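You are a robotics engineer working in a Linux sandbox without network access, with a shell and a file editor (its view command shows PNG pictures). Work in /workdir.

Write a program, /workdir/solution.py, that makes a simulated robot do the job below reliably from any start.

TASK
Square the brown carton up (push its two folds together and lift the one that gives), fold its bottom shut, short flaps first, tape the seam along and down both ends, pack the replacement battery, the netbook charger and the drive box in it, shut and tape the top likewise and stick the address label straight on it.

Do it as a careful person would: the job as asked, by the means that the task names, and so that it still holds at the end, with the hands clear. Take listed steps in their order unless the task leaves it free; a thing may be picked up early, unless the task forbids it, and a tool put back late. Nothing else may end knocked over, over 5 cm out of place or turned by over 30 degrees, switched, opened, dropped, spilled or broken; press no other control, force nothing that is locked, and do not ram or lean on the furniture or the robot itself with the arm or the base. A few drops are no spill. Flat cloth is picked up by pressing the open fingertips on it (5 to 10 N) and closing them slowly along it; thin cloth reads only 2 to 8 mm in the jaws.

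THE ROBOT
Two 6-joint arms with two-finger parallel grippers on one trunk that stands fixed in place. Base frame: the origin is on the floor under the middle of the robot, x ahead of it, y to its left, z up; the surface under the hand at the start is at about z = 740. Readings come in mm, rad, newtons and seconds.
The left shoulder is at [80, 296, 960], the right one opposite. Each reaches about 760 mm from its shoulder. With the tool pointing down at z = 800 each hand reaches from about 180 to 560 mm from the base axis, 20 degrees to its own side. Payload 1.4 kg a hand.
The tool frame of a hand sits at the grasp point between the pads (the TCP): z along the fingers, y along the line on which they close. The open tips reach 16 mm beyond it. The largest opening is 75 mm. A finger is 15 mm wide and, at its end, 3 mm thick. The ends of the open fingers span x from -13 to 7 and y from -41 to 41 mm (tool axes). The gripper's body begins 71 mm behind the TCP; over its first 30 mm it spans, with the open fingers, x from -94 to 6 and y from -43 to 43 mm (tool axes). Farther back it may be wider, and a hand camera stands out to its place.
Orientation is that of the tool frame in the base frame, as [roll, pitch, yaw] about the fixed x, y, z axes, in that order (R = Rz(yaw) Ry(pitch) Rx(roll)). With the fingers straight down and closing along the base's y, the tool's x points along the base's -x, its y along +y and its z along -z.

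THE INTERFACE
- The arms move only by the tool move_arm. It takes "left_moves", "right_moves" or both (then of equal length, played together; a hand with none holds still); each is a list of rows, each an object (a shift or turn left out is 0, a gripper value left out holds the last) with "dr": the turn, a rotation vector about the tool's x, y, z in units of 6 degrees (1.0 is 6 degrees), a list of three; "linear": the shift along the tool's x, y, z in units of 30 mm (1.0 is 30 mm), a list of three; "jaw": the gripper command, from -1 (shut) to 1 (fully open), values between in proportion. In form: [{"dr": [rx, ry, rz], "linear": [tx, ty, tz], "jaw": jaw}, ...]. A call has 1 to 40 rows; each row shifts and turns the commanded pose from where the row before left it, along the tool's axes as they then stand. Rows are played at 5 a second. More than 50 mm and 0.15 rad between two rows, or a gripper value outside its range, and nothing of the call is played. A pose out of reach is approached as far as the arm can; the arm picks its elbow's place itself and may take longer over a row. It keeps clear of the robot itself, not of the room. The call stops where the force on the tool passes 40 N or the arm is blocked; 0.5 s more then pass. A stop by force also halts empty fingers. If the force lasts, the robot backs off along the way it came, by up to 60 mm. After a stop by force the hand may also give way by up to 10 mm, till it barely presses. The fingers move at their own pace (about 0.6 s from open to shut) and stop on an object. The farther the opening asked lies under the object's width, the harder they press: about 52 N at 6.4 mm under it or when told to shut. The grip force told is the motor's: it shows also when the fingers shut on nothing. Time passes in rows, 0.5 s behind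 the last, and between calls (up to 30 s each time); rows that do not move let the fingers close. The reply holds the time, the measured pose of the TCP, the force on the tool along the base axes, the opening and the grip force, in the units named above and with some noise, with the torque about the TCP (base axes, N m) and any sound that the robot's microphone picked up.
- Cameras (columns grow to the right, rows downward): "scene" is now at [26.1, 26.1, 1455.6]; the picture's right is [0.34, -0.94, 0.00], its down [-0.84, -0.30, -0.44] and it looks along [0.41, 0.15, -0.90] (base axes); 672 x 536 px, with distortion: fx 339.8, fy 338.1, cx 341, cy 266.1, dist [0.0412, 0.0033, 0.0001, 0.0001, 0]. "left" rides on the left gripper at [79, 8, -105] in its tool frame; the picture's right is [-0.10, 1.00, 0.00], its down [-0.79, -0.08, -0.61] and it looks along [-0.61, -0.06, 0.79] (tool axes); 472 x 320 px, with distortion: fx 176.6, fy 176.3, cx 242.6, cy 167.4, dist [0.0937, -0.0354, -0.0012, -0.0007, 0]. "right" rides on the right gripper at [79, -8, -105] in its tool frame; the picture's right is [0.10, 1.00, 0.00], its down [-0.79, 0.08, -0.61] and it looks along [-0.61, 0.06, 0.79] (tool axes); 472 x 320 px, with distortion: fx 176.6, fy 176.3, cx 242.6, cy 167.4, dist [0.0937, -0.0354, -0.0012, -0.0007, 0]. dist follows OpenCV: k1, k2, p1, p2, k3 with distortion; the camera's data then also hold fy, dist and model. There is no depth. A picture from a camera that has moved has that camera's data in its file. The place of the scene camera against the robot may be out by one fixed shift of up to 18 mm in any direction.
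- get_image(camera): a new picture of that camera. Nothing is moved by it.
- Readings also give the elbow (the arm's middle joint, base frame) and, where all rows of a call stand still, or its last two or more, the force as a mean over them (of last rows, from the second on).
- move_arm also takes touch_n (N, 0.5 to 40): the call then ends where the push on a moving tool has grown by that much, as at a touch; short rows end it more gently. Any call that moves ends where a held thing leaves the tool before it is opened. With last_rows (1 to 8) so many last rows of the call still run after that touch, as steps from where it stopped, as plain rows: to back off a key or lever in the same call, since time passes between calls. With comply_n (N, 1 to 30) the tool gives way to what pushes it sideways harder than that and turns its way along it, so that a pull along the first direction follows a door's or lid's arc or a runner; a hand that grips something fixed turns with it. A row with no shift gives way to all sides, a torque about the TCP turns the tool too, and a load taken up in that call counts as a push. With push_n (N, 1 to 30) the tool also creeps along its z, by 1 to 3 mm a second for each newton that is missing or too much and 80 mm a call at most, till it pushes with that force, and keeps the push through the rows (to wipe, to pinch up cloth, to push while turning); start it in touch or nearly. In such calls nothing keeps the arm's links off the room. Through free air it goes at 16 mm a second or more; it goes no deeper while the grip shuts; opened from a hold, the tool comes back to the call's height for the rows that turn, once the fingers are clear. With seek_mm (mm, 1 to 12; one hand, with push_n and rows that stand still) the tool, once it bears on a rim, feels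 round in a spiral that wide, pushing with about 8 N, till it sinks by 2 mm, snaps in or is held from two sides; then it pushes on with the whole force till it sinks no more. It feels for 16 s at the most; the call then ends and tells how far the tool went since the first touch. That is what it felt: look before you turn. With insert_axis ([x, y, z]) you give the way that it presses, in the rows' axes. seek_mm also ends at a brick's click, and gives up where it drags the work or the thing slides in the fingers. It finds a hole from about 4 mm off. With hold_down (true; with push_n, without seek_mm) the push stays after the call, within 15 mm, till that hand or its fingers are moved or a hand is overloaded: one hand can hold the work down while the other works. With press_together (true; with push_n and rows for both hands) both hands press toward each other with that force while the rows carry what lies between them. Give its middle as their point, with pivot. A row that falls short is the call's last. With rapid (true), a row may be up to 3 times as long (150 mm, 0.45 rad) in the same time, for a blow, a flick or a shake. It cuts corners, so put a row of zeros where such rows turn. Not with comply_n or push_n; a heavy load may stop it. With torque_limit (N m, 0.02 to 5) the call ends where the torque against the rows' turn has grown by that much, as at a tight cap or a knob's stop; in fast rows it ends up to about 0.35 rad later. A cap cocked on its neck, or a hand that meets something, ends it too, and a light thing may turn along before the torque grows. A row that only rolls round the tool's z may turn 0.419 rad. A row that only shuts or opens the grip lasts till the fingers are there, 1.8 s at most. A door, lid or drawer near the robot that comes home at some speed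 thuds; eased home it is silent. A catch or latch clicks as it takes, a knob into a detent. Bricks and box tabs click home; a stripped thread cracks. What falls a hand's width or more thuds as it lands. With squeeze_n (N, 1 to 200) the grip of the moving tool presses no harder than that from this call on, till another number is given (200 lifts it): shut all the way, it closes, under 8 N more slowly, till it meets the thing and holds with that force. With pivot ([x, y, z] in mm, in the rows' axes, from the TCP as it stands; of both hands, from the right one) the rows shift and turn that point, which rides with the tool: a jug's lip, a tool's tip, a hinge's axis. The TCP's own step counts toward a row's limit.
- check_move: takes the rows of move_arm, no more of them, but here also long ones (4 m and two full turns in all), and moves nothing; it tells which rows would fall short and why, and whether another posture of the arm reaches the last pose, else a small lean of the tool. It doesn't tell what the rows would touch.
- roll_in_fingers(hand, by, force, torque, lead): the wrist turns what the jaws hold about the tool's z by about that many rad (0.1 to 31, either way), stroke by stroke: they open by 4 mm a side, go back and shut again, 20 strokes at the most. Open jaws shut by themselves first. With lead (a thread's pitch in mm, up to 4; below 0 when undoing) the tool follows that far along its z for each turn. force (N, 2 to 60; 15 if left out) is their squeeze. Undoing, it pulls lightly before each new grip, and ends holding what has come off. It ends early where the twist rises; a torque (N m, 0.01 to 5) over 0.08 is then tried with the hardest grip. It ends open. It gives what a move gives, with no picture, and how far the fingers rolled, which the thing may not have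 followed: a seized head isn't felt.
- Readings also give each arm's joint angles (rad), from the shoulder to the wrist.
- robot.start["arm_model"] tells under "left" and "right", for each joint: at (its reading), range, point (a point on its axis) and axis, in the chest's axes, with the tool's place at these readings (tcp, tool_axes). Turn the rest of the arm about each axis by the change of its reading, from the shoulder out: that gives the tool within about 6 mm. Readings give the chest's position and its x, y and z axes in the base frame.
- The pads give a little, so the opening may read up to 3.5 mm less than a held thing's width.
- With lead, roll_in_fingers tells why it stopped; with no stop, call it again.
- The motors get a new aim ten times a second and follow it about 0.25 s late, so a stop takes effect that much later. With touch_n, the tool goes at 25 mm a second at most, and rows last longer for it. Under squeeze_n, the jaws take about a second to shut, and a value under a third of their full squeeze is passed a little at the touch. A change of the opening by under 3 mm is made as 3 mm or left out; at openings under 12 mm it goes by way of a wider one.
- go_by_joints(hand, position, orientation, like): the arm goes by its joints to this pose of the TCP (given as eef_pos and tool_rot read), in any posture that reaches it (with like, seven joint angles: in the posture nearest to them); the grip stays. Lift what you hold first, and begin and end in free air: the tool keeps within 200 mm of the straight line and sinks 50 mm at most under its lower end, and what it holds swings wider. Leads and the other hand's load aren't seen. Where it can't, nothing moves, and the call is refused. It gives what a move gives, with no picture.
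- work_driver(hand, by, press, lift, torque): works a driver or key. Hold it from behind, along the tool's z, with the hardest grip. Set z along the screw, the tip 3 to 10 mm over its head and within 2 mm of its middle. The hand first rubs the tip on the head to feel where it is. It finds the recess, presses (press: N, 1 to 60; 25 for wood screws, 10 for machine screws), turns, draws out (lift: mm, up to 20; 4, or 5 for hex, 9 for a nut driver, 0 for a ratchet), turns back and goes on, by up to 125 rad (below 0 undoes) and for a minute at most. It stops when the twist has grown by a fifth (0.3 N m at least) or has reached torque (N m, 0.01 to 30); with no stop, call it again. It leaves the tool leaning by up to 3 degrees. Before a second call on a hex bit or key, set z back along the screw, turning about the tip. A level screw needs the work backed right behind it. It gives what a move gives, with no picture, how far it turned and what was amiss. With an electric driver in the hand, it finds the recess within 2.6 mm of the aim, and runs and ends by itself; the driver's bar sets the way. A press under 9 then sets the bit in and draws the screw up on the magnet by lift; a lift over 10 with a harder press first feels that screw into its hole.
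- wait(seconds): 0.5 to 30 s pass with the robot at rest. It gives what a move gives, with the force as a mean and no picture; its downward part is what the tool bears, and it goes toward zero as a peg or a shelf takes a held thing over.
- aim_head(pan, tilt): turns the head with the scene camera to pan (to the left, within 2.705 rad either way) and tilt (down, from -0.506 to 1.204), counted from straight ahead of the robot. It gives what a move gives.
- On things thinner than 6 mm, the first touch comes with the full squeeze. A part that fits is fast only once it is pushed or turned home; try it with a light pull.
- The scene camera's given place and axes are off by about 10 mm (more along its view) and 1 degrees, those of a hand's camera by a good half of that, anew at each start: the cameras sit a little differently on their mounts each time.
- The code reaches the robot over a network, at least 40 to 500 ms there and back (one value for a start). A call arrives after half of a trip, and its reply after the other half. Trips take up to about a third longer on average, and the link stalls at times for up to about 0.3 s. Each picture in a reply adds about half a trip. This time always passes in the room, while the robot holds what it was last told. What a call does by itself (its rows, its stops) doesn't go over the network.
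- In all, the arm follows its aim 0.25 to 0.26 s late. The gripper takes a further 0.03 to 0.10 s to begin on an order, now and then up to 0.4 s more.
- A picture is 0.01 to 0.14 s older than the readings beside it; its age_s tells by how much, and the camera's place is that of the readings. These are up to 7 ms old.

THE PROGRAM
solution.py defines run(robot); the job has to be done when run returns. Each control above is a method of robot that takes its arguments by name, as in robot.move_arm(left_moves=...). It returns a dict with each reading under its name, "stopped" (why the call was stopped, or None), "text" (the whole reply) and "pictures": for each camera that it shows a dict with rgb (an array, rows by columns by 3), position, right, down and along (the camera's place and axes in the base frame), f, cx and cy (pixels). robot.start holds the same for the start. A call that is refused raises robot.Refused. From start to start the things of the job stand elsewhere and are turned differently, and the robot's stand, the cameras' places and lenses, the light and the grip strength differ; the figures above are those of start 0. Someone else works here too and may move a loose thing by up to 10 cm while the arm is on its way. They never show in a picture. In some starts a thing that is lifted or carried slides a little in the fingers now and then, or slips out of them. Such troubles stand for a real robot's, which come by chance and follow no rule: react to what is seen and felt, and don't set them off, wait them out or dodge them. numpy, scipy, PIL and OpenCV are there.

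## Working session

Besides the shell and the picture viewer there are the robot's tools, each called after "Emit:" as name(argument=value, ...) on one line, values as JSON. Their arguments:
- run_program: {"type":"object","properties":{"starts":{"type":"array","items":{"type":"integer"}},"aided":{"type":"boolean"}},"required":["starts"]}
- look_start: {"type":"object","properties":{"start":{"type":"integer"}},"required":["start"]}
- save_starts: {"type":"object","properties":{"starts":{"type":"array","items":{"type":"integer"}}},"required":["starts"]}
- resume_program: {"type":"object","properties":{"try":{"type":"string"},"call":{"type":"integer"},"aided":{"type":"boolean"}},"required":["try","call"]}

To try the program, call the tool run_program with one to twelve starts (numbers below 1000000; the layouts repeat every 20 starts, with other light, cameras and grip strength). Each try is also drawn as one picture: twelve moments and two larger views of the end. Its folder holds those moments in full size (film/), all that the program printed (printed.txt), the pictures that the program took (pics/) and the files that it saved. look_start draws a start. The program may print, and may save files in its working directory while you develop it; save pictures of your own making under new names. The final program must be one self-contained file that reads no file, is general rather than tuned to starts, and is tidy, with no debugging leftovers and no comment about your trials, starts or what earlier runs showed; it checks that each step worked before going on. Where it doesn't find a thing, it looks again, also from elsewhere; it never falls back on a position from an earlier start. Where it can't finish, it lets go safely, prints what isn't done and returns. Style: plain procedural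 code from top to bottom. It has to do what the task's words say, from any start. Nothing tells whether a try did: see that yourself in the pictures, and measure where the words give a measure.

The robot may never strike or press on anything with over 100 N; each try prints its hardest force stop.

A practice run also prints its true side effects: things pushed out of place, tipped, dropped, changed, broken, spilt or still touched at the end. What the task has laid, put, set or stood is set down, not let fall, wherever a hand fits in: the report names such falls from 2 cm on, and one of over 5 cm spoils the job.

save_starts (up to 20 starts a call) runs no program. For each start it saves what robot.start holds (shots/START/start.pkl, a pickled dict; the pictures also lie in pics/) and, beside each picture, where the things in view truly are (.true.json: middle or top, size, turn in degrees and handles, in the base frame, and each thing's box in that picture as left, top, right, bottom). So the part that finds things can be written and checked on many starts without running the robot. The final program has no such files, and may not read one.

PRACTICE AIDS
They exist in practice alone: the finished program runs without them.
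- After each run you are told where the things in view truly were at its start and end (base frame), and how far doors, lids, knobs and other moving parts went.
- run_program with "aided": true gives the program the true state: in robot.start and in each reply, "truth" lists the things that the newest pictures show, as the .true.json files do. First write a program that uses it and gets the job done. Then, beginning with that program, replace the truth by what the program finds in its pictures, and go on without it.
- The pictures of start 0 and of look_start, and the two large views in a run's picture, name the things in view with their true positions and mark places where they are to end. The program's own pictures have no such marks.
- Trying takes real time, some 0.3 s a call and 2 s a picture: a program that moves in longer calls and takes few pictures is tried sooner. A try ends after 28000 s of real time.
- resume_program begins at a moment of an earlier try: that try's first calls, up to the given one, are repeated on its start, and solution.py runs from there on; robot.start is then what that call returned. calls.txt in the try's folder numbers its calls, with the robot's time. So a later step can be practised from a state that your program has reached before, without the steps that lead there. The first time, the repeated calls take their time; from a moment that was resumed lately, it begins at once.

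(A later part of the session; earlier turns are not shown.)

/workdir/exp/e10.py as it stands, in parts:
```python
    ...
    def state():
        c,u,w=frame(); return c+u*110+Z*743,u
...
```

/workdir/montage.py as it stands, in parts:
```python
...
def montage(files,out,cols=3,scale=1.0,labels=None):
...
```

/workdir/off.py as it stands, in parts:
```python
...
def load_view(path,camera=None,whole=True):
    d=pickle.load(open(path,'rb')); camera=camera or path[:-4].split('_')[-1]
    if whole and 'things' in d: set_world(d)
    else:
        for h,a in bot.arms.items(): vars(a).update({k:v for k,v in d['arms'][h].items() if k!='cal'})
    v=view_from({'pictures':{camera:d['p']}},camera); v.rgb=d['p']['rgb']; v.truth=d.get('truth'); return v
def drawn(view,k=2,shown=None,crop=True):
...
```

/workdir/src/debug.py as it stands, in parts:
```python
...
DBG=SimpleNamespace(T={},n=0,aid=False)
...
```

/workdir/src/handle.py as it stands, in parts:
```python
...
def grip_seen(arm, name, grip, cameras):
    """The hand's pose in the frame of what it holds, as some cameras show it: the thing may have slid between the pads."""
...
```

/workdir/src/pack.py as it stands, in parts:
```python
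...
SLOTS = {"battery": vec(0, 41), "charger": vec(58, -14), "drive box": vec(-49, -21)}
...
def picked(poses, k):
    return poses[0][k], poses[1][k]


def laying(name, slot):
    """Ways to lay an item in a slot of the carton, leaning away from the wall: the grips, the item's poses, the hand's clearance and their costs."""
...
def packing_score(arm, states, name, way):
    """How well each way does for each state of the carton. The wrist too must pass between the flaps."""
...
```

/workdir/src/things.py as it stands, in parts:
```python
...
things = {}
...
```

Emit:
resume_program(try="060_start33", call=570, aided=true)

```text
start 33: the program crashed; ended at 1792 s after 222 calls; force stops 0; side effects: none; picture: runs/064_start33/film.png
truly, at the start (base frame, mm): brown carton middle [249.0, 105.0, 742.0], turned -74.0 degrees; replacement battery middle [371.0, 323.0, 749.0], turned 168.0 degrees; brown carton inside top [211.0, 94.0, 813.0], turned -74.0 degrees; netbook charger middle [498.0, 48.0, 754.0], turned 109.0 degrees; drive box middle [516.0, 206.0, 751.0], turned 175.0 degrees; address label middle [506.0, -178.0, 815.0], turned -98.0 degrees; brown carton back wall middle [287.0, -30.0, 751.0], turned to 178.0 degrees (shut 90.0, open 0.0); brown carton back bottom flap middle [209.0, -52.0, 751.0], turned to 0.0 degrees (shut 90.0, open 0.0); brown carton back top flap middle [366.0, -8.0, 751.0], turned to 0.0 degrees (shut 90.0, open 0.0); brown carton left top flap middle [313.0, 165.0, 748.0], turned to 0.0 degrees (shut 90.0, open 0.0); brown carton front bottom flap middle [171.0, 83.0, 742.0], turned to 0.0 degrees (shut 90.0, open 0.0); brown carton left wall middle [238.0, 143.0, 748.0], turned to 2.0 degrees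 (shut 90.0, open 0.0); brown carton front top flap middle [328.0, 127.0, 742.0], turned to 0.0 degrees (shut 90.0, open 0.0); brown carton left bottom flap middle [164.0, 122.0, 748.0], turned to 0.0 degrees (shut 90.0, open 0.0); label feeder middle [531.0, -182.0, 777.0], turned -98.0 degrees; red tape gun middle [460.0, -357.0, 769.0], turned 2.0 degrees
truly, at the end (base frame, mm): brown carton middle [438.0, 82.0, 787.0], turned -11.0 degrees; replacement battery middle [415.0, -24.0, 756.0], turned 162.0 degrees; brown carton inside top [424.0, 12.0, 748.0], turned -11.0 degrees; drive box middle [479.0, 22.0, 758.0], turned 168.0 degrees; address label middle [506.0, -178.0, 815.0], turned -98.0 degrees; brown carton front top flap middle [436.0, 73.0, 868.0], turned to 15.1 degrees (shut 90.0, open 0.0); brown carton back top flap middle [414.0, -55.0, 868.0], turned to 7.2 degrees (shut 90.0, open 0.0); brown carton left top flap middle [351.0, 27.0, 833.0], turned to 83.6 degrees (shut 90.0, open 0.0); brown carton back wall middle [413.0, -59.0, 787.0], turned to 91.1 degrees (shut 90.0, open 0.0); brown carton right top flap middle [500.0, -4.0, 833.0], turned to 83.2 degrees (shut 90.0, open 0.0); brown carton front bottom flap middle [431.0, 47.0, 742.0], turned to 90.0 degrees (shut 90.0, open 0.0); brown carton left wall middle [316.0, 33.0, 787.0], turned to 88.9 degrees (shut 90.0, open 0.0); brown carton right wall middle [535.0, -10.0, 787.0], turned to 88.9 degrees (shut 90.0, open 0.0); label feeder middle [531.0, -182.0, 777.0], turned -98.0 degrees; brown carton back bottom flap middle [420.0, -24.0, 742.0], turned to 90.0 degrees (shut 90.0, open 0.0); brown carton right bottom flap middle [500.0, -4.0, 745.0], turned to 89.7 degrees (shut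 90.0, open 0.0)
truly, parts that move: brown carton back wall turns from 90 (shut) to 0 (open) degrees: 178 at the start, 91.1 to 178 on the way, 91.1 at the end; brown carton back bottom flap turns from 90 (shut) to 0 (open) degrees: 0 at the start, 0 to 90.3 on the way, 90 at the end; brown carton back top flap turns from 90 (shut) to 0 (open) degrees: 0 at the start, -0.7 to 22.7 on the way, 7.2 at the end; brown carton left top flap turns from 90 (shut) to 0 (open) degrees: 0 at the start, -1.3 to 138.3 on the way, 83.6 at the end; brown carton front bottom flap turns from 90 (shut) to 0 (open) degrees: 0 at the start, 0 to 90.3 on the way, 90 at the end; brown carton left wall turns from 90 (shut) to 0 (open) degrees: 2 at the start, 2 to 88.9 on the way, 88.9 at the end; brown carton front top flap turns from 90 (shut) to 0 (open) degrees: 0 at the start, -0.4 to 34.2 on the way, 15.1 at the end; brown carton left bottom flap turns from 90 (shut) to 0 (open) degrees: 0 at the start, 0 to 90 on the way, 89.8 at the end
.5 -0.3 -7.1] [-4. -0.  7.] [-4.  -3.3 -3.2] [4. 5. 4.]
#726 off c [399.  37. 787.] front [354.0, 93.0] 38.0 n [ -0.  -0. 100.] bbf:90 fbf:90 lbf:89 ltf:83 lw:88 rbf:89 rtf:83
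   fit carton scene 0.60 0.59 0.61 0.62 [400.8  41.2 218.1  94.   82.1  88.3   1.9  -1.5  -1.9]
#731 short c [399.  37. 787.] front [354.0, 93.0] 38.0 n [ -0.  -0. 100.] bbf:90 fbf:90 lbf:89 ltf:83 lw:88 rbf:89 rtf:83
== checkpoint n call 731
drag [400.8  41.2 218.1] [425.  20. 170.] left -1.0 1.0 10.0 0.0 82 7
   fit carton scene 0.70 [398.9  40.8 218.5  94.   79.7  87.5   0.1  -2.6  -2.6]
#746 dragged c [424.  13. 789.] front [436.0, 84.0] -10.0 n [ -0.  -2. 100.] bbf:90 fbf:90 lbf:89 ltf:83 lw:88 rbf:89 rtf:83
    l p [436.5  89.8 883.7] err [-0.7  0.9 -0.3] [0.3 0.3 0.1] felt [0. 0. 0.] w 2.7
   fit carton scene 0.66 [426.3  16.  171.1  94.   80.5  86.5  -0.3  -0.9  -0.5]
tools 29 [ 0.  7. -7.] [ 9. -4. -4.] [-0. -7. -7.] [10. -0.  0.]
   fit carton scene 0.64 0.63 0.61 [426.3  17.1 170.8  94.   79.8  85.7   1.4  -2.1  -1.1]
#768 lg15 c [425.  12. 788.] front [437.0, 83.0] -11.0 n [ -0.  -0. 100.] bbf:90 fbf:90 ftf:17 lbf:89 ltf:83 lw:88 rbf:89 rtf:83
     [-1.4 -6.1 -2.7] [ 1. -2.  3.] [ 1.   6.5 -0.6] [1. 1. 0.]
#772 lg34 c [426.  12. 787.] front [438.0, 82.0] -11.0 n [ -0.  -0. 100.] bbf:90 btf:2 fbf:90 ftf:34 lbf:89 ltf:86 lw:88 rbf:89 rtf:83
     [-1.5 -6.2 -5.3] [-0. -3.  4.] [ 1.   6.2 -0.7] [1. 1. 0.]
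#774 off c [426.  12. 787.] front [438.0, 82.0] -11.0 n [ -0.  -0. 100.] bbf:90 fbf:90 ftf:15 lbf:89 ltf:83 lw:88 rbf:89 rtf:83
#784 lg15 c [426.  12. 787.] front [438.0, 82.0] -11.0 n [ -0.  -0. 100.] bbf:90 btf:15 fbf:90 ftf:17 lbf:89 ltf:83 lw:88 rbf:89 rtf:83
     [ 1.1  5.9 -1.2] [-1.  1. -1.] [-1.2 -6.8 -2.5] [ 0.  2. -2.]
#788 lg34 c [426.  12. 787.] front [438.0, 82.0] -11.0 n [ -0.  -0. 100.] bbf:90 btf:20 fbf:90 ftf:18 lbf:89 ltf:83 lw:88 rbf:89 rtf:84
     [ 1.5 11.6 -4.5] [ -2. -16. -13.] [-1.2 -7.9 -3.1] [ 0.  1. -1.]
#791 off c [426.  12. 787.] front [438.0, 82.0] -11.0 n [ -0.  -0. 100.] bbf:90 btf:7 fbf:90 ftf:15 lbf:89 ltf:83 lw:88 rbf:89 rtf:83
Traceback (most recent call last):
  File "solution.py", line 2118, in run
    assert fold_long_flaps(); locate('carton'); cshow('long',True); checkpoint('o')
           ~~~~~~~~~~~~~~~^^
AssertionError
```

```bash
cd /workdir; grep -v ' fit ' runs/064_start33/printed.txt | cut -c1-170 | sed 's/bbf:90 fbf:90 lbf:.. //' | head -42;  sed -n 715,727p runs/064_start33/calls.txt
```

```text
drag [392.3  47.6 180. ] [400.   40.  217.5] left -1.0 1.0 0.0 0.0 72 6
#580 dragged c [400.  38. 787.] front [355.0, 94.0] 37.0 n [ -0.  -0. 100.] lw:88 rbf:90
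    l p [356.1  97.4 883. ] err [ 0.6 -0.5 -1. ] [ 0.2  0.  -0.4] felt [0. 0. 0.] w 2.7
pack battery [ 0. 41.] left [np.float64(5.0), np.float64(-62.0), np.float64(5.0), np.float64(-451.0)]
take battery left 45.8
   in hand battery ('left',) [0.9] [ 1.1 -0.   1.4 -0.  -1.3  0.3]
#607 in c [400.  37. 787.] front [355.0, 93.0] 37.0 n [ -0.  -0. 100.] lw:88 rbf:90
    l p [403.4  16.2 833.8] err [ 0.5 -0.3 -0.3] [-0.  -0.4 -0.5] felt [-0.  -0.   0.1] w 45.8
#614 laid c [402.  36. 787.] front [359.0, 93.0] 36.0 n [ -0.  -0. 100.] lw:88 rbf:90
    l p [410.3   5.  772.4] err [ 0.  -1.7 -1.7] [-0.1  0.1  0.3] felt [-0.1  0.8  1. ] w 53.8
#618 out c [402.  36. 787.] front [358.0, 93.0] 36.0 n [ -0.  -0. 100.] lw:88 rbf:90
   true in carton [ 4.9 35.3 16. ] -148.0 0
pack charger [ 58. -14.] left [np.float64(8.0), np.float64(-81.0), np.float64(8.0), np.float64(-549.0)]
take charger left 39.7
   in hand charger ('left',) [0.] [0. 0. 0. 0. 0. 0.]
#639 in c [402.  36. 787.] front [358.0, 93.0] 36.0 n [ -0.  -0. 100.] lw:88 rbf:90
    l p [353.1  18.4 833.3] err [-0.7 -0.4  1. ] [ 0.6 -0.1  0.1] felt [0. 0. 0.] w 39.7
#648 laid c [402.  36. 787.] front [358.0, 93.0] 36.0 n [ -0.  -0. 100.] lw:88 rbf:89
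    l p [353.8  19.  784.9] err [ 2.5 -3.2 12.6] [-1.2 -0.2  0. ] felt [-0.2 -0.6 -5.2] w 48.1
#652 out c [402.  36. 787.] front [358.0, 93.0] 36.0 n [ -0.  -0. 100.] lw:88 rbf:89
   true in carton [ 59.6 -15.3  29. ] 32.0 28
pack drive box [-49. -21.] left [np.float64(6.0), np.float64(8.0), np.float64(6.0), np.float64(-403.0)]
take drive box left 54.8
   in hand drive box ('left',) [0.9] [-0.2 -0.1  1.4 -0.  -1.   0.1]
#677 in c [402.  36. 787.] front [358.0, 93.0] 36.0 n [ -0.  -0. 100.] lw:88 rbf:89
    l p [435.9  78.4 831.8] err [ 0.3  0.2 -0.7] [-0.2  0.2 -0.1] felt [-0.1  0.   0.2] w 54.8
#686 laid c [403.  36. 787.] front [360.0, 93.0] 36.0 n [ -0.  -0. 100.] lw:88 rbf:89
    l p [432.   85.2 774.6] err [0.1 1.9 2.1] [ 0.6 -0.1 -0. ] felt [ 0.  -0.4 -0.9] w 64.9
#690 out c [403.  36. 787.] front [360.0, 93.0] 36.0 n [ -0.  -0. 100.] lw:88 rbf:89
   true in carton [-45.3 -15.4  18. ] -145.0 0
#694 packed c [403.  36. 787.] front [360.0, 93.0] 36.0 n [ -0.  -0. 100.] lw:88 rbf:89
== checkpoint m call 694
tools 13 [ 2.  4. -9.] [ 5. -8. -3.] [-5.  0. -9.] [ 9. -0. -5.]
#720 sh143 c [399.  37. 787.] front [354.0, 93.0] 38.0 n [ -0.  -0. 100.] ltf:138 lw:88 rbf:89 rtf:138
     [ 4.4 -0.  -6.1] [-4. -0.  7.] [-3.8 -3.  -2.3] [5. 6. 5.]
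#722 sh143 c [399.  37. 787.] front [354.0, 93.0] 38.0 n [ -0.  -0. 100.] ltf:138 lw:88 rbf:89 rtf:138
     [ 5.5 -0.3 -7.1] [-4. -0.  7.] [-4.  -3.3 -3.2] [4. 5. 4.]
#726 off c [399.  37. 787.] front [354.0, 93.0] 38.0 n [ -0.  -0. 100.] ltf:83 lw:88 rbf:89 rtf:83
#731 short c [399.  37. 787.] front [354.0, 93.0] 38.0 n [ -0.  -0. 100.] ltf:83 lw:88 rbf:89 rtf:83
== checkpoint n call 731
drag [400.8  41.2 218.1] [425.  20. 170.] left -1.0 1.0 10.0 0.0 82 7
#746 dragged c [424.  13. 789.] front [436.0, 84.0] -10.0 n [ -0.  -2. 100.] ltf:83 lw:88 rbf:89 rtf:83
715 1611.1 s move_arm
716 1612.7 s move_arm
717 1614.3 s move_arm
718 1615.9 s move_arm
719 1617.6 s move_arm
720 1617.9 s get_image
721 1619.7 s move_arm
722 1620.0 s get_image
723 1651.0 s wait
724 1653.6 s move_arm
725 1655.6 s move_arm
726 1655.8 s get_image
727 1661.6 s move_arm
```

```bash
cd /workdir; ls runs/064_start33/*.png | tr '\n' ' '; cat montage.py | head -20; grep -h -A1 'sh148' runs/055_start33/printed.txt | cut -c1-200
```

```text
runs/064_start33/film.png runs/064_start33/laid_bat.png runs/064_start33/laid_cha.png runs/064_start33/laid_dri.png runs/064_start33/v575_scene.png runs/064_start33/v585_scene.png runs/064_start33/v590_left.png runs/064_start33/v596_scene.png runs/064_start33/v602_left.png runs/064_start33/v623_left.png runs/064_start33/v630_scene.png runs/064_start33/v636_left.png runs/064_start33/v657_left.png runs/064_start33/v665_scene.png runs/064_start33/v672_left.png runs/064_start33/v693_scene.png runs/064_start33/v703_scene.png runs/064_start33/v730_scene.png runs/064_start33/v738_scene.png runs/064_start33/v751_scene.png runs/064_start33/v759_scene.png import sys,cv2,numpy as np
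def montage(files,out,cols=3,scale=1.0,labels=None):
    ims=[cv2.imread(f) if isinstance(f,str) else f for f in files]
    ims=[cv2.resize(i,None,fx=scale,fy=scale,interpolation=cv2.INTER_AREA if scale<1 else cv2.INTER_CUBIC) for i in ims]
    h=max(i.shape[0] for i in ims);w=max(i.shape[1] for i in ims)
    rows=(len(ims)+cols-1)//cols
    M=np.zeros((rows*h,cols*w,3),np.uint8)
    for k,i in enumerate(ims):
        r,c=divmod(k,cols); M[r*h:r*h+i.shape[0],c*w:c*w+i.shape[1]]=i
        t=labels[k] if labels else (files[k].split('/')[-1] if isinstance(files[k],str) else str(k))
        cv2.putText(M,t,(c*w+4,r*h+14),0,0.45,(0,255,255),1)
    cv2.imwrite(out,M)
if __name__=='__main__':
    montage(sys.argv[4:],sys.argv[1],int(sys.argv[2]),float(sys.argv[3]))
#245 sh148 c [375.  71. 856.] front [303.0, 68.0] -88.0 n [  -0.   -0. -100.] bbf:-8 lbf:148 lw:90 rbf:149
     [ 0.5  2.9 -5.1] [ 2. -2.  5.] [ 1.1 -2.5 -4.6] [0. 4. 5.]
#247 sh148 c [376.  71. 856.] front [304.0, 68.0] -88.0 n [  -0.   -0. -100.] bbf:-8 lbf:148 lw:90 rbf:149
     [ 0.8  3.2 -6.8] [ 2. -2.  4.] [ 1.1 -3.  -5.2] [1. 4. 4.]
```

```bash
cd /workdir; r=runs/064_start33; python montage.py tmp/m.png 3 0.9 $r/v623_left.png $r/v636_left.png $r/laid_bat.png $r/laid_cha.png $r/v672_left.png $r/laid_dri.png
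```

```text
(no output)
```

View /workdir/tmp/m.png

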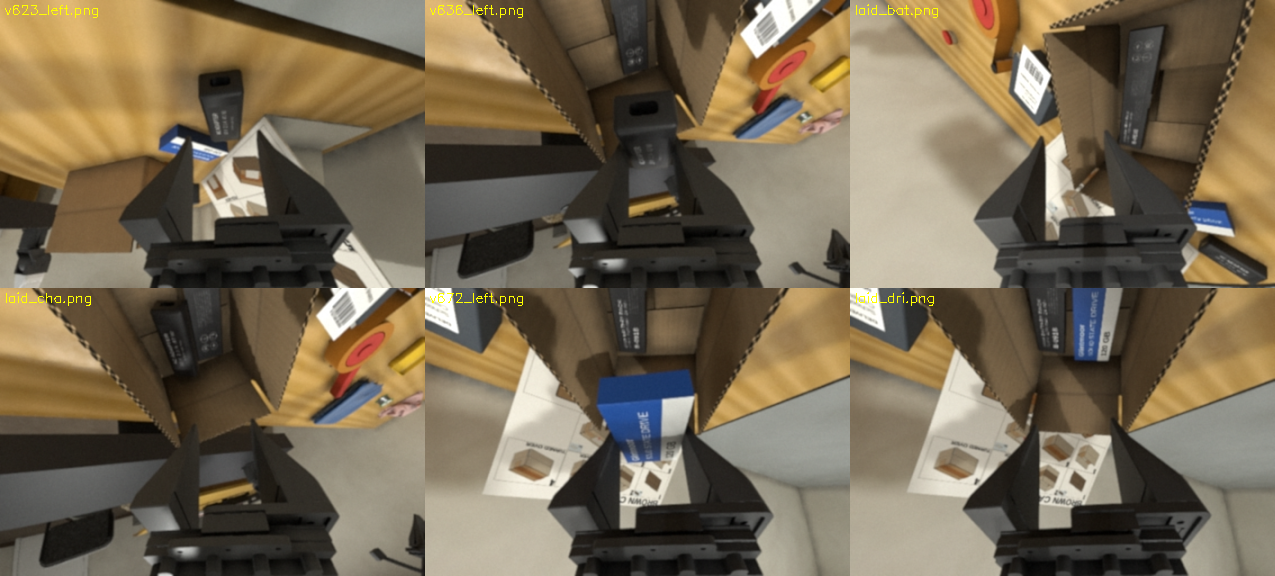

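```bash
cd /workdir; cat src/vision.py; cat off.py
```

```text
# ---------------------------------------------------------------- seeing

# How brightness, green / blue and red / green change from a part of each kind to what lies round it.
CONTRAST = np.array([(1.2, 0.6, 0.6), (-1.3, 0, 0), (0.8, 11, -18), (0.2, 0.6, -2), (0, 1.8, -0.5), (-2.5, 1.5, 0), (0, -1, -4.5)])


def view_from(reply, camera):
    picture = reply["pictures"][camera]
    rgb = cv2.GaussianBlur(picture["rgb"].astype(np.float32), (0, 0), 0.7) + 8
    view = SimpleNamespace(
        camera=camera, f=vec(picture["f"], picture.get("fy", picture["f"])), c=vec(picture["cx"], picture["cy"]),
        dist=np.array(picture.get("dist", [0.0] * 5)), position=np.array(picture["position"], float),
        axes=Rot.from_matrix(axes_of(picture["right"], picture["down"], picture["along"])).as_matrix(),
        colours=np.dstack([rgb.mean(2), np.log(rgb[..., 1] / rgb[..., 2]), np.log(rgb[..., 0] / rgb[..., 1])]),
        arms={side: (arm.q + flex(arm, arm.q), arm.width) for side, arm in bot.arms.items()}, nudge=np.zeros(6))
    if camera in SIDES:
        p, R = forward(camera, bot.arms[camera].q)[:2]
        view.position, view.axes = (view.position - p) @ R, R.T @ view.axes
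    return view


def look(camera):
    call("wait", seconds=0.5)
    return view_from(call("get_image", camera=camera), camera)


def shifted(pose, by):
    return pose[0] + by[:3], Rot.from_rotvec(by[3:]).as_matrix() @ pose[1]


def camera_pose(view):
    if view.camera == "scene":
        return shifted((view.position, view.axes), bot.scene_cal + view.nudge)
    cal = bot.arms[view.camera].cal
    p, R = true_pose(view.camera, view.arms[view.camera][0], cal)
    position, axes = shifted((view.position, view.axes), cal[9:])
    return shifted((p + R @ position, R @ axes), view.nudge)


def project(view, pose, points):
    d = (points - pose[0]) @ pose[1]
    x, y = np.moveaxis(d[..., :2] / np.maximum(d[..., 2:], 1e-3), -1, 0)
    k1, k2, p1, p2, k3 = view.dist
    r2 = np.minimum(x * x + y * y, 3.0)
    g = 1 + r2 * (k1 + r2 * (k2 + r2 * k3))
    bent = np.stack([x * g + 2 * p1 * x * y + p2 * (r2 + 2 * x * x), y * g + p1 * (r2 + 2 * y * y) + 2 * p2 * x * y], -1)
    return np.where(x[..., None] ** 2 + y[..., None] ** 2 < 4, view.c + view.f * bent, -99)


def sample(image, pixels, blank=0):
    at = pixels.reshape(-1, 2).astype(np.float32)
    padded = np.resize(at, (len(at) // 1000 + 1, 1000, 2))
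    values = cv2.remap(image, padded, None, cv2.INTER_LINEAR, borderValue=blank)
    return values.reshape((-1,) + image.shape[2:])[:len(at)].reshape(pixels.shape[:-1] + image.shape[2:])


def hit_distance(eye, rays, box):
    """How far along unit rays a box is met (infinite where it is not)."""
    start, way = (eye - box[0]) @ box[1], rays @ box[1] + 1e-9
    a, b = (-box[2] - start) / way, (box[2] - start) / way
    enter, leave = np.minimum(a, b).max(-1), np.maximum(a, b).min(-1)
    return np.where((enter < leave) & (leave > 0), enter, np.inf)


def open_pixels(view):
    """1 where the robot itself is not in the picture, else 0."""
    rows, columns = view.colours.shape[:2]
    grid = np.dstack(np.meshgrid(np.arange(1.5, columns, 4), np.arange(1.5, rows, 4)))
    flat = cv2.undistortPoints(((grid - view.c) / view.f).reshape(-1, 1, 2), np.eye(3), view.dist)[:, 0]
    eye, axes = camera_pose(view)
    rays = unit(np.c_[flat, np.ones(len(flat))]) @ axes.T
    balls = np.vstack([body(bot.arms[side], q, width, holds=()) for side, (q, width) in view.arms.items()])
    to = balls[:, :3] - eye
    balls, to = balls[size(to) > balls[:, 3] + 25], to[size(to) > balls[:, 3] + 25]
    clear = (rays @ to.T < np.sqrt(size(to) ** 2 - (balls[:, 3] + 2) ** 2)).all(1) & np.isinf(hit_distance(eye, rays, CHEST))
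    mask = cv2.resize(clear.reshape(grid.shape[:2]).astype(np.float32), (columns, rows))
    return cv2.erode(mask, np.ones((7, 7)), borderValue=0)


def silhouette(piece, eye, spacing):
    """Points round a part as it is seen from the eye, with the outward direction at each."""
    middle, axes, half, _, bevel = piece
    a = np.radians(np.arange(5.625, 360, 11.25))
    ring = np.c_[np.cos(a), np.sin(a)] * bevel + np.sign(np.c_[np.cos(a), np.sin(a)]) * (half[:2] - bevel)
    corners = middle + np.vstack([np.c_[ring, np.full(len(a), z)] for z in (-half[2], half[2])]) @ axes.T
    d = (corners - eye) @ tool_axes(middle - eye, vec(0.6, 0.7, 0.3))
    hull = cv2.convexHull((1000 * d[:, :2] / np.maximum(d[:, 2:], 1)).astype(np.float32), returnPoints=False)[:, 0]
    start, edge = corners[hull], corners[np.roll(hull, -1)] - corners[hull]
    ends = np.cumsum(size(edge))
    at = np.arange(spacing / 2, ends[-1], spacing)
    i = np.searchsorted(ends, at)
    points = start[i] + edge[i] * (1 - (ends[i] - at) / size(edge[i]))[:, None]
    outward = unit(np.cross(edge[i], points - eye))
    return points, outward * np.sign(((points - middle) * outward).sum(1))[:, None]


def outline(parts, eye, spacing, others=(), inner=False):
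    """Visible edge points of a thing's parts: the points, their outward directions and the number of their part.

    Edges of card that are seen against other card count only if inner is set; then it is also told which these are."""
    points, outward = zip(*[silhouette(piece, eye, spacing) for piece in parts])
    number = np.repeat(np.arange(len(parts)), [len(p) for p in points])
    points, outward = np.vstack(points), np.vstack(outward)
    kinds, faces = (np.array([piece[i] for piece in parts])[number] for i in (3, 1))
    rays, far = unit(points + 4 * outward - eye), size(points - eye)
    keep, within = kinds != UNSEEN, np.zeros(len(points), bool)
    for k, piece in enumerate(list(parts) + list(others)):
        met = hit_distance(eye, rays, (piece[0], piece[1], piece[2] - piece[4] * vec(0.12, 0.12, 0)))
        met[number == k] = np.inf
        flush = (np.abs(faces[:, :, 2] @ piece[1][:, 2]) > 0.95) & (met < far + 25)
        alike = (kinds == piece[3]) & np.isfinite(met)
        keep &= np.where(alike, inner & (kinds == CARD) & ~flush & (met > far - 5), met > far - 1)
        within |= alike
    return (points[keep], outward[keep], number[keep], within[keep])[:3 + inner]


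def contrast(view, pose, parts, points, outward, number, mask, wood=None):
    """How much the picture looks like an edge at each point, from -1 to 1, and how far the point is in view."""
    narrow = np.array([piece[2][:2].min() for piece in parts])[number, None]
    depth = np.minimum(narrow, 5 + narrow / 14)
    inside, outside = project(view, pose, points - outward * depth), project(view, pose, points + outward * np.maximum(depth, 6))
    inner, outer = sample(view.colours, inside, 1), sample(view.colours, outside, 1)
    weights, seen = CONTRAST[[parts[k][3] for k in number]], sample(mask, inside)
    fits = [np.clip((differ(inner, around) * weights).sum(-1), -1, 1) for around in (outer, outer if wood is None else wood)]
    return (fits[0] + fits[1]) / 2 * seen, seen


def differ(inner, outer):
    change = outer - inner
    change[..., 0] = np.log(np.maximum(outer[..., 0], 1) / np.maximum(inner[..., 0], 1))
    return change


def wood_colour(view, pose, mask):
    pixels = project(view, pose, np.dstack(np.meshgrid(np.arange(250, 620, 10.0), np.arange(-500, 280, 10.0), TABLE)).reshape(-1, 3))
    pixels = pixels[sample(mask, pixels) > 0.99]
    return np.median(sample(view.colours, pixels), axis=0) if len(pixels) > 600 else None


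def other_parts(thing):
    return [piece for t in things.values() if t is not thing for piece in parts_of(t)]


def search(view, thing, xs, ys, yaws):
    """Put the thing at that place within the ranges where the picture fits it best, and tell how well."""
    pose, mask, best = camera_pose(view), open_pixels(view), (-1.0, thing.state)
    for piece in other_parts(thing):
        cv2.fillConvexPoly(mask, project(view, pose, silhouette(piece, pose[0], 5)[0]).round().astype(np.int32), 0)
    wood = wood_colour(view, pose, mask)
    tiles = [np.array_split(np.arange(*span, 5.0), np.ceil((span[1] - span[0]) / 170)) for span in (xs, ys)]
    for tile in [np.dstack(np.meshgrid(x, y, 0.0)).reshape(-1, 3) for x in tiles[0] for y in tiles[1]]:
        middle = tile.mean(0)
        for yaw in yaws:
            parts = parts_of(thing, np.r_[middle[:2], yaw, thing.state[3:]])
            points, outward, number = outline(parts, pose[0], max(p[2].max() for p in parts) / 5)
            fit, seen = contrast(view, pose, parts, points + (tile - middle)[:, None], outward, number, mask, wood)
            score = fit.sum(1) / np.maximum(seen.sum(1), 0.7 * len(points))
            if score.max() > best[0]:
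                best = score.max(), np.r_[tile[score.argmax(), :2], yaw, thing.state[3:]]
    thing.state = best[1]
    return best[0]


def edge_marks(view, thing, mask, reach):
    """Where the picture shows the thing's edges, looking up to reach pixels from where they should be."""
    pose, parts = camera_pose(view), parts_of(thing)
    spacing = 4.5 * size(parts[0][0] - pose[0]) / view.f[0]
    edges = outline(parts, pose[0], spacing, other_parts(thing), True)
    points, outward, number, within = (one[sample(mask, project(view, pose, edges[0])) > 0.99] for one in edges)
    pixels = project(view, pose, points)
    along = unit(project(view, pose, points + unit(np.cross(outward, points - pose[0]))) - pixels)
    normal = along[:, ::-1] * vec(1, -1)
    normal *= np.sign(((project(view, pose, points + outward) - pixels) * normal).sum(1))[:, None]
    offsets = np.arange(-reach - 1, reach + 2)
    profile = sum(sample(view.colours, (pixels + k * along)[:, None] + offsets[:, None] * normal[:, None], 1) for k in (-1.5, 0, 1.5)) / 3
    change = profile[:, 2:] - profile[:, :-2]
    change[..., 0] /= maximum_filter1d(profile[..., 0], 9, axis=1)[:, 1:-1] + 1
    strength = (change * CONTRAST[[parts[k][3] for k in number], None].reshape(-1, 1, 3)).sum(-1)
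    card = np.array([parts[k][3] == CARD for k in number], bool)
    strength[card] = np.maximum(strength[card] * ~within[card, None], 1.3 * np.abs(change[card, :, 0]))
    peak = np.pad((strength[:, 1:-1] >= strength[:, :-2]) & (strength[:, 1:-1] >= strength[:, 2:]), ((0, 0), (1, 1)))
    k = np.clip((peak * strength * np.exp(-(offsets[1:-1] / reach) ** 2)).argmax(1), 1, 2 * reach - 1)
    before, top, after = (strength[np.arange(len(k)), k + i] for i in (-1, 0, 1))
    shift = k - reach + np.clip((before - after) / np.minimum(2 * (before - 2 * top + after), -1e-6), -1, 1)
    weight = np.clip((top - 0.08) / 0.25, 0, 1) * peak[np.arange(len(k)), k]
    own = np.array([(point - parts[k][0]) @ parts[k][1] for point, k in zip(points, number)]).reshape(-1, 3)
    return SimpleNamespace(own=own, number=number, pixels=pixels + shift[:, None] * normal, normal=normal, weight=weight)


def edge_errors(view, pose, parts, marks):
    middles, axes = (np.array([p[i] for p in parts])[marks.number] for i in (0, 1))
    return ((project(view, pose, middles + apply(axes, marks.own)) - marks.pixels) * marks.normal).sum(1)


def adjust(views, shown, free, reaches=(6, 4, 3), more=list):
    """Change the free arrays till the edges of the shown things lie where the views have them.

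    Each entry of free is (array, expected values, their spread); more gives further errors to make small.
    Tells the share of edges that fit in each view."""
    expected, spread = (np.concatenate([np.broadcast_to(f[i], f[0].shape) for f in free]) for i in (1, 2))

    def errors(x):
        for (array, _, _), values in zip(free, np.split(expected + x * spread, np.cumsum([len(f[0]) for f in free]))):
            array[:] = values
        parts = [parts_of(thing) for thing in shown]
        return [np.concatenate([edge_errors(view, pose, p, m) for p, m in zip(parts, row)])
                for view, pose, row in zip(views, map(camera_pose, views), marks)] + [np.ravel(more())]

    x = (np.concatenate([f[0] for f in free]) - expected) / spread
    for reach in reaches:
        marks = [[edge_marks(view, thing, mask, reach) for thing in shown] for view, mask in zip(views, map(open_pixels, views))]
        weights = [np.concatenate([m.weight for m in row]) for row in marks] + [np.full(np.size(more()), 30.0)]
        e = np.concatenate(errors(x))
        slope = np.column_stack([(np.concatenate(errors(x + 1e-3 * step)) - e) / 1e-3 for step in np.eye(len(x))])
        change = np.zeros(len(x))
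        for scale in np.geomspace(reach, max(0.5, reach / 6), 8):
            w = np.concatenate(weights) / (1 + ((e + slope @ change) / scale) ** 2)
            change = -np.linalg.solve(slope.T @ (slope * w[:, None]) + np.eye(len(x)), slope.T @ (e * w) + x)
        x = x + change
        left = errors(x)
    return [((np.abs(e) < 1) & (w > 0.2)).sum() / max(len(e), 20) for e, w in zip(left[:-1], weights)]
for f in open('/workdir/parts.txt').read().split()+['debug']: exec(open(f'/workdir/src/{f}.py').read())
import sys,glob
from montage import montage
bot.arms={s:SimpleNamespace(side=s,bias=np.zeros(6),drive=np.zeros(6),cal=np.zeros(15),load=None,holds=(),push=np.zeros(3),point=TIP,jaw=40.,width=40.,q=vec(-0.95,0,1.25,1.2,np.pi/2,0)) for s in SIDES}
L,R=bot.arms['left'],bot.arms['right']
def load_view(path,camera=None,whole=True):
    d=pickle.load(open(path,'rb')); camera=camera or path[:-4].split('_')[-1]
    if whole and 'things' in d: set_world(d)
    else:
        for h,a in bot.arms.items(): vars(a).update({k:v for k,v in d['arms'][h].items() if k!='cal'})
    v=view_from({'pictures':{camera:d['p']}},camera); v.rgb=d['p']['rgb']; v.truth=d.get('truth'); return v
def drawn(view,k=2,shown=None,crop=True):
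    im=cv2.resize(view.rgb[:,:,::-1],None,fx=k,fy=k,interpolation=cv2.INTER_CUBIC); mask=open_pixels(view); pose=camera_pose(view); U=[]
    cs=cv2.findContours((cv2.resize(mask,None,fx=k,fy=k)>.99).astype('u1'),cv2.RETR_LIST,cv2.CHAIN_APPROX_SIMPLE)[0]; cv2.drawContours(im,cs,-1,(255,0,255),1)
    for t in shown or things.values():
        m=edge_marks(view,t,mask,3); e=edge_errors(view,pose,parts_of(t),m)
        for u,e_,w in zip(m.pixels+m.normal*e[:,None],e,m.weight):
            u=(u+.5)*k-.5; U.append(u); cv2.circle(im,tuple((u*16).astype(int)),14,(0,255,0) if abs(e_)<1 and w>.2 else (0,0,255),-1,cv2.LINE_AA,4)
    if crop and U: lo=np.maximum(np.min(U,0)-25,0).astype(int); hi=(np.max(U,0)+25).astype(int); im=im[lo[1]:hi[1],lo[0]:hi[0]]
    return im
def truth_of(run):
    T={}
    for f in sorted(glob.glob(f'/workdir/runs/{run}/*.pkl')):
        for t in pickle.load(open(f,'rb')).get('truth') or []: T[t['name']]=t
    return T
```

```bash
cd /workdir; cat > tmp/q.py <<'E'
exec(open('off.py').read())
v=load_view('runs/064_start33/v636_left.pkl'); look=lambda c:v
w=laying('charger',SLOTS['charger']); sc=packing_score(L,things['carton'].state[None,:3],'charger',w)[0]
ims=[]
for k in np.argsort(-sc)[:4]:
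    g=picked(w[0],k); print(g[0],g[1][:,2]); v.nudge[:]=0; grip_seen(L,'charger',g,('left',)); ims.append(drawn(v,1,[DBG.held],False))
montage(ims,'tmp/m.png',2)
E
export OMP_NUM_THREADS=1 OPENBLAS_NUM_THREADS=1; python tmp/q.py
```

```text
[ 4.   0.  24.8] [-0.5  0.  -0.9]
   in hand charger ('left',) [0.] [0. 0. 0. 0. 0. 0.]
[-4.   0.  24.8] [ 0.5  0.  -0.9]
   in hand charger ('left',) [0.] [0. 0. 0. 0. 0. 0.]
[-12.3   0.   24.9] [ 0.4  0.  -0.9]
   in hand charger ('left',) [0.] [0. 0. 0. 0. 0. 0.]
[12.3  0.  24.9] [-0.4  0.  -0.9]
   in hand charger ('left',) [0.] [0. 0. 0. 0. 0. 0.]
```

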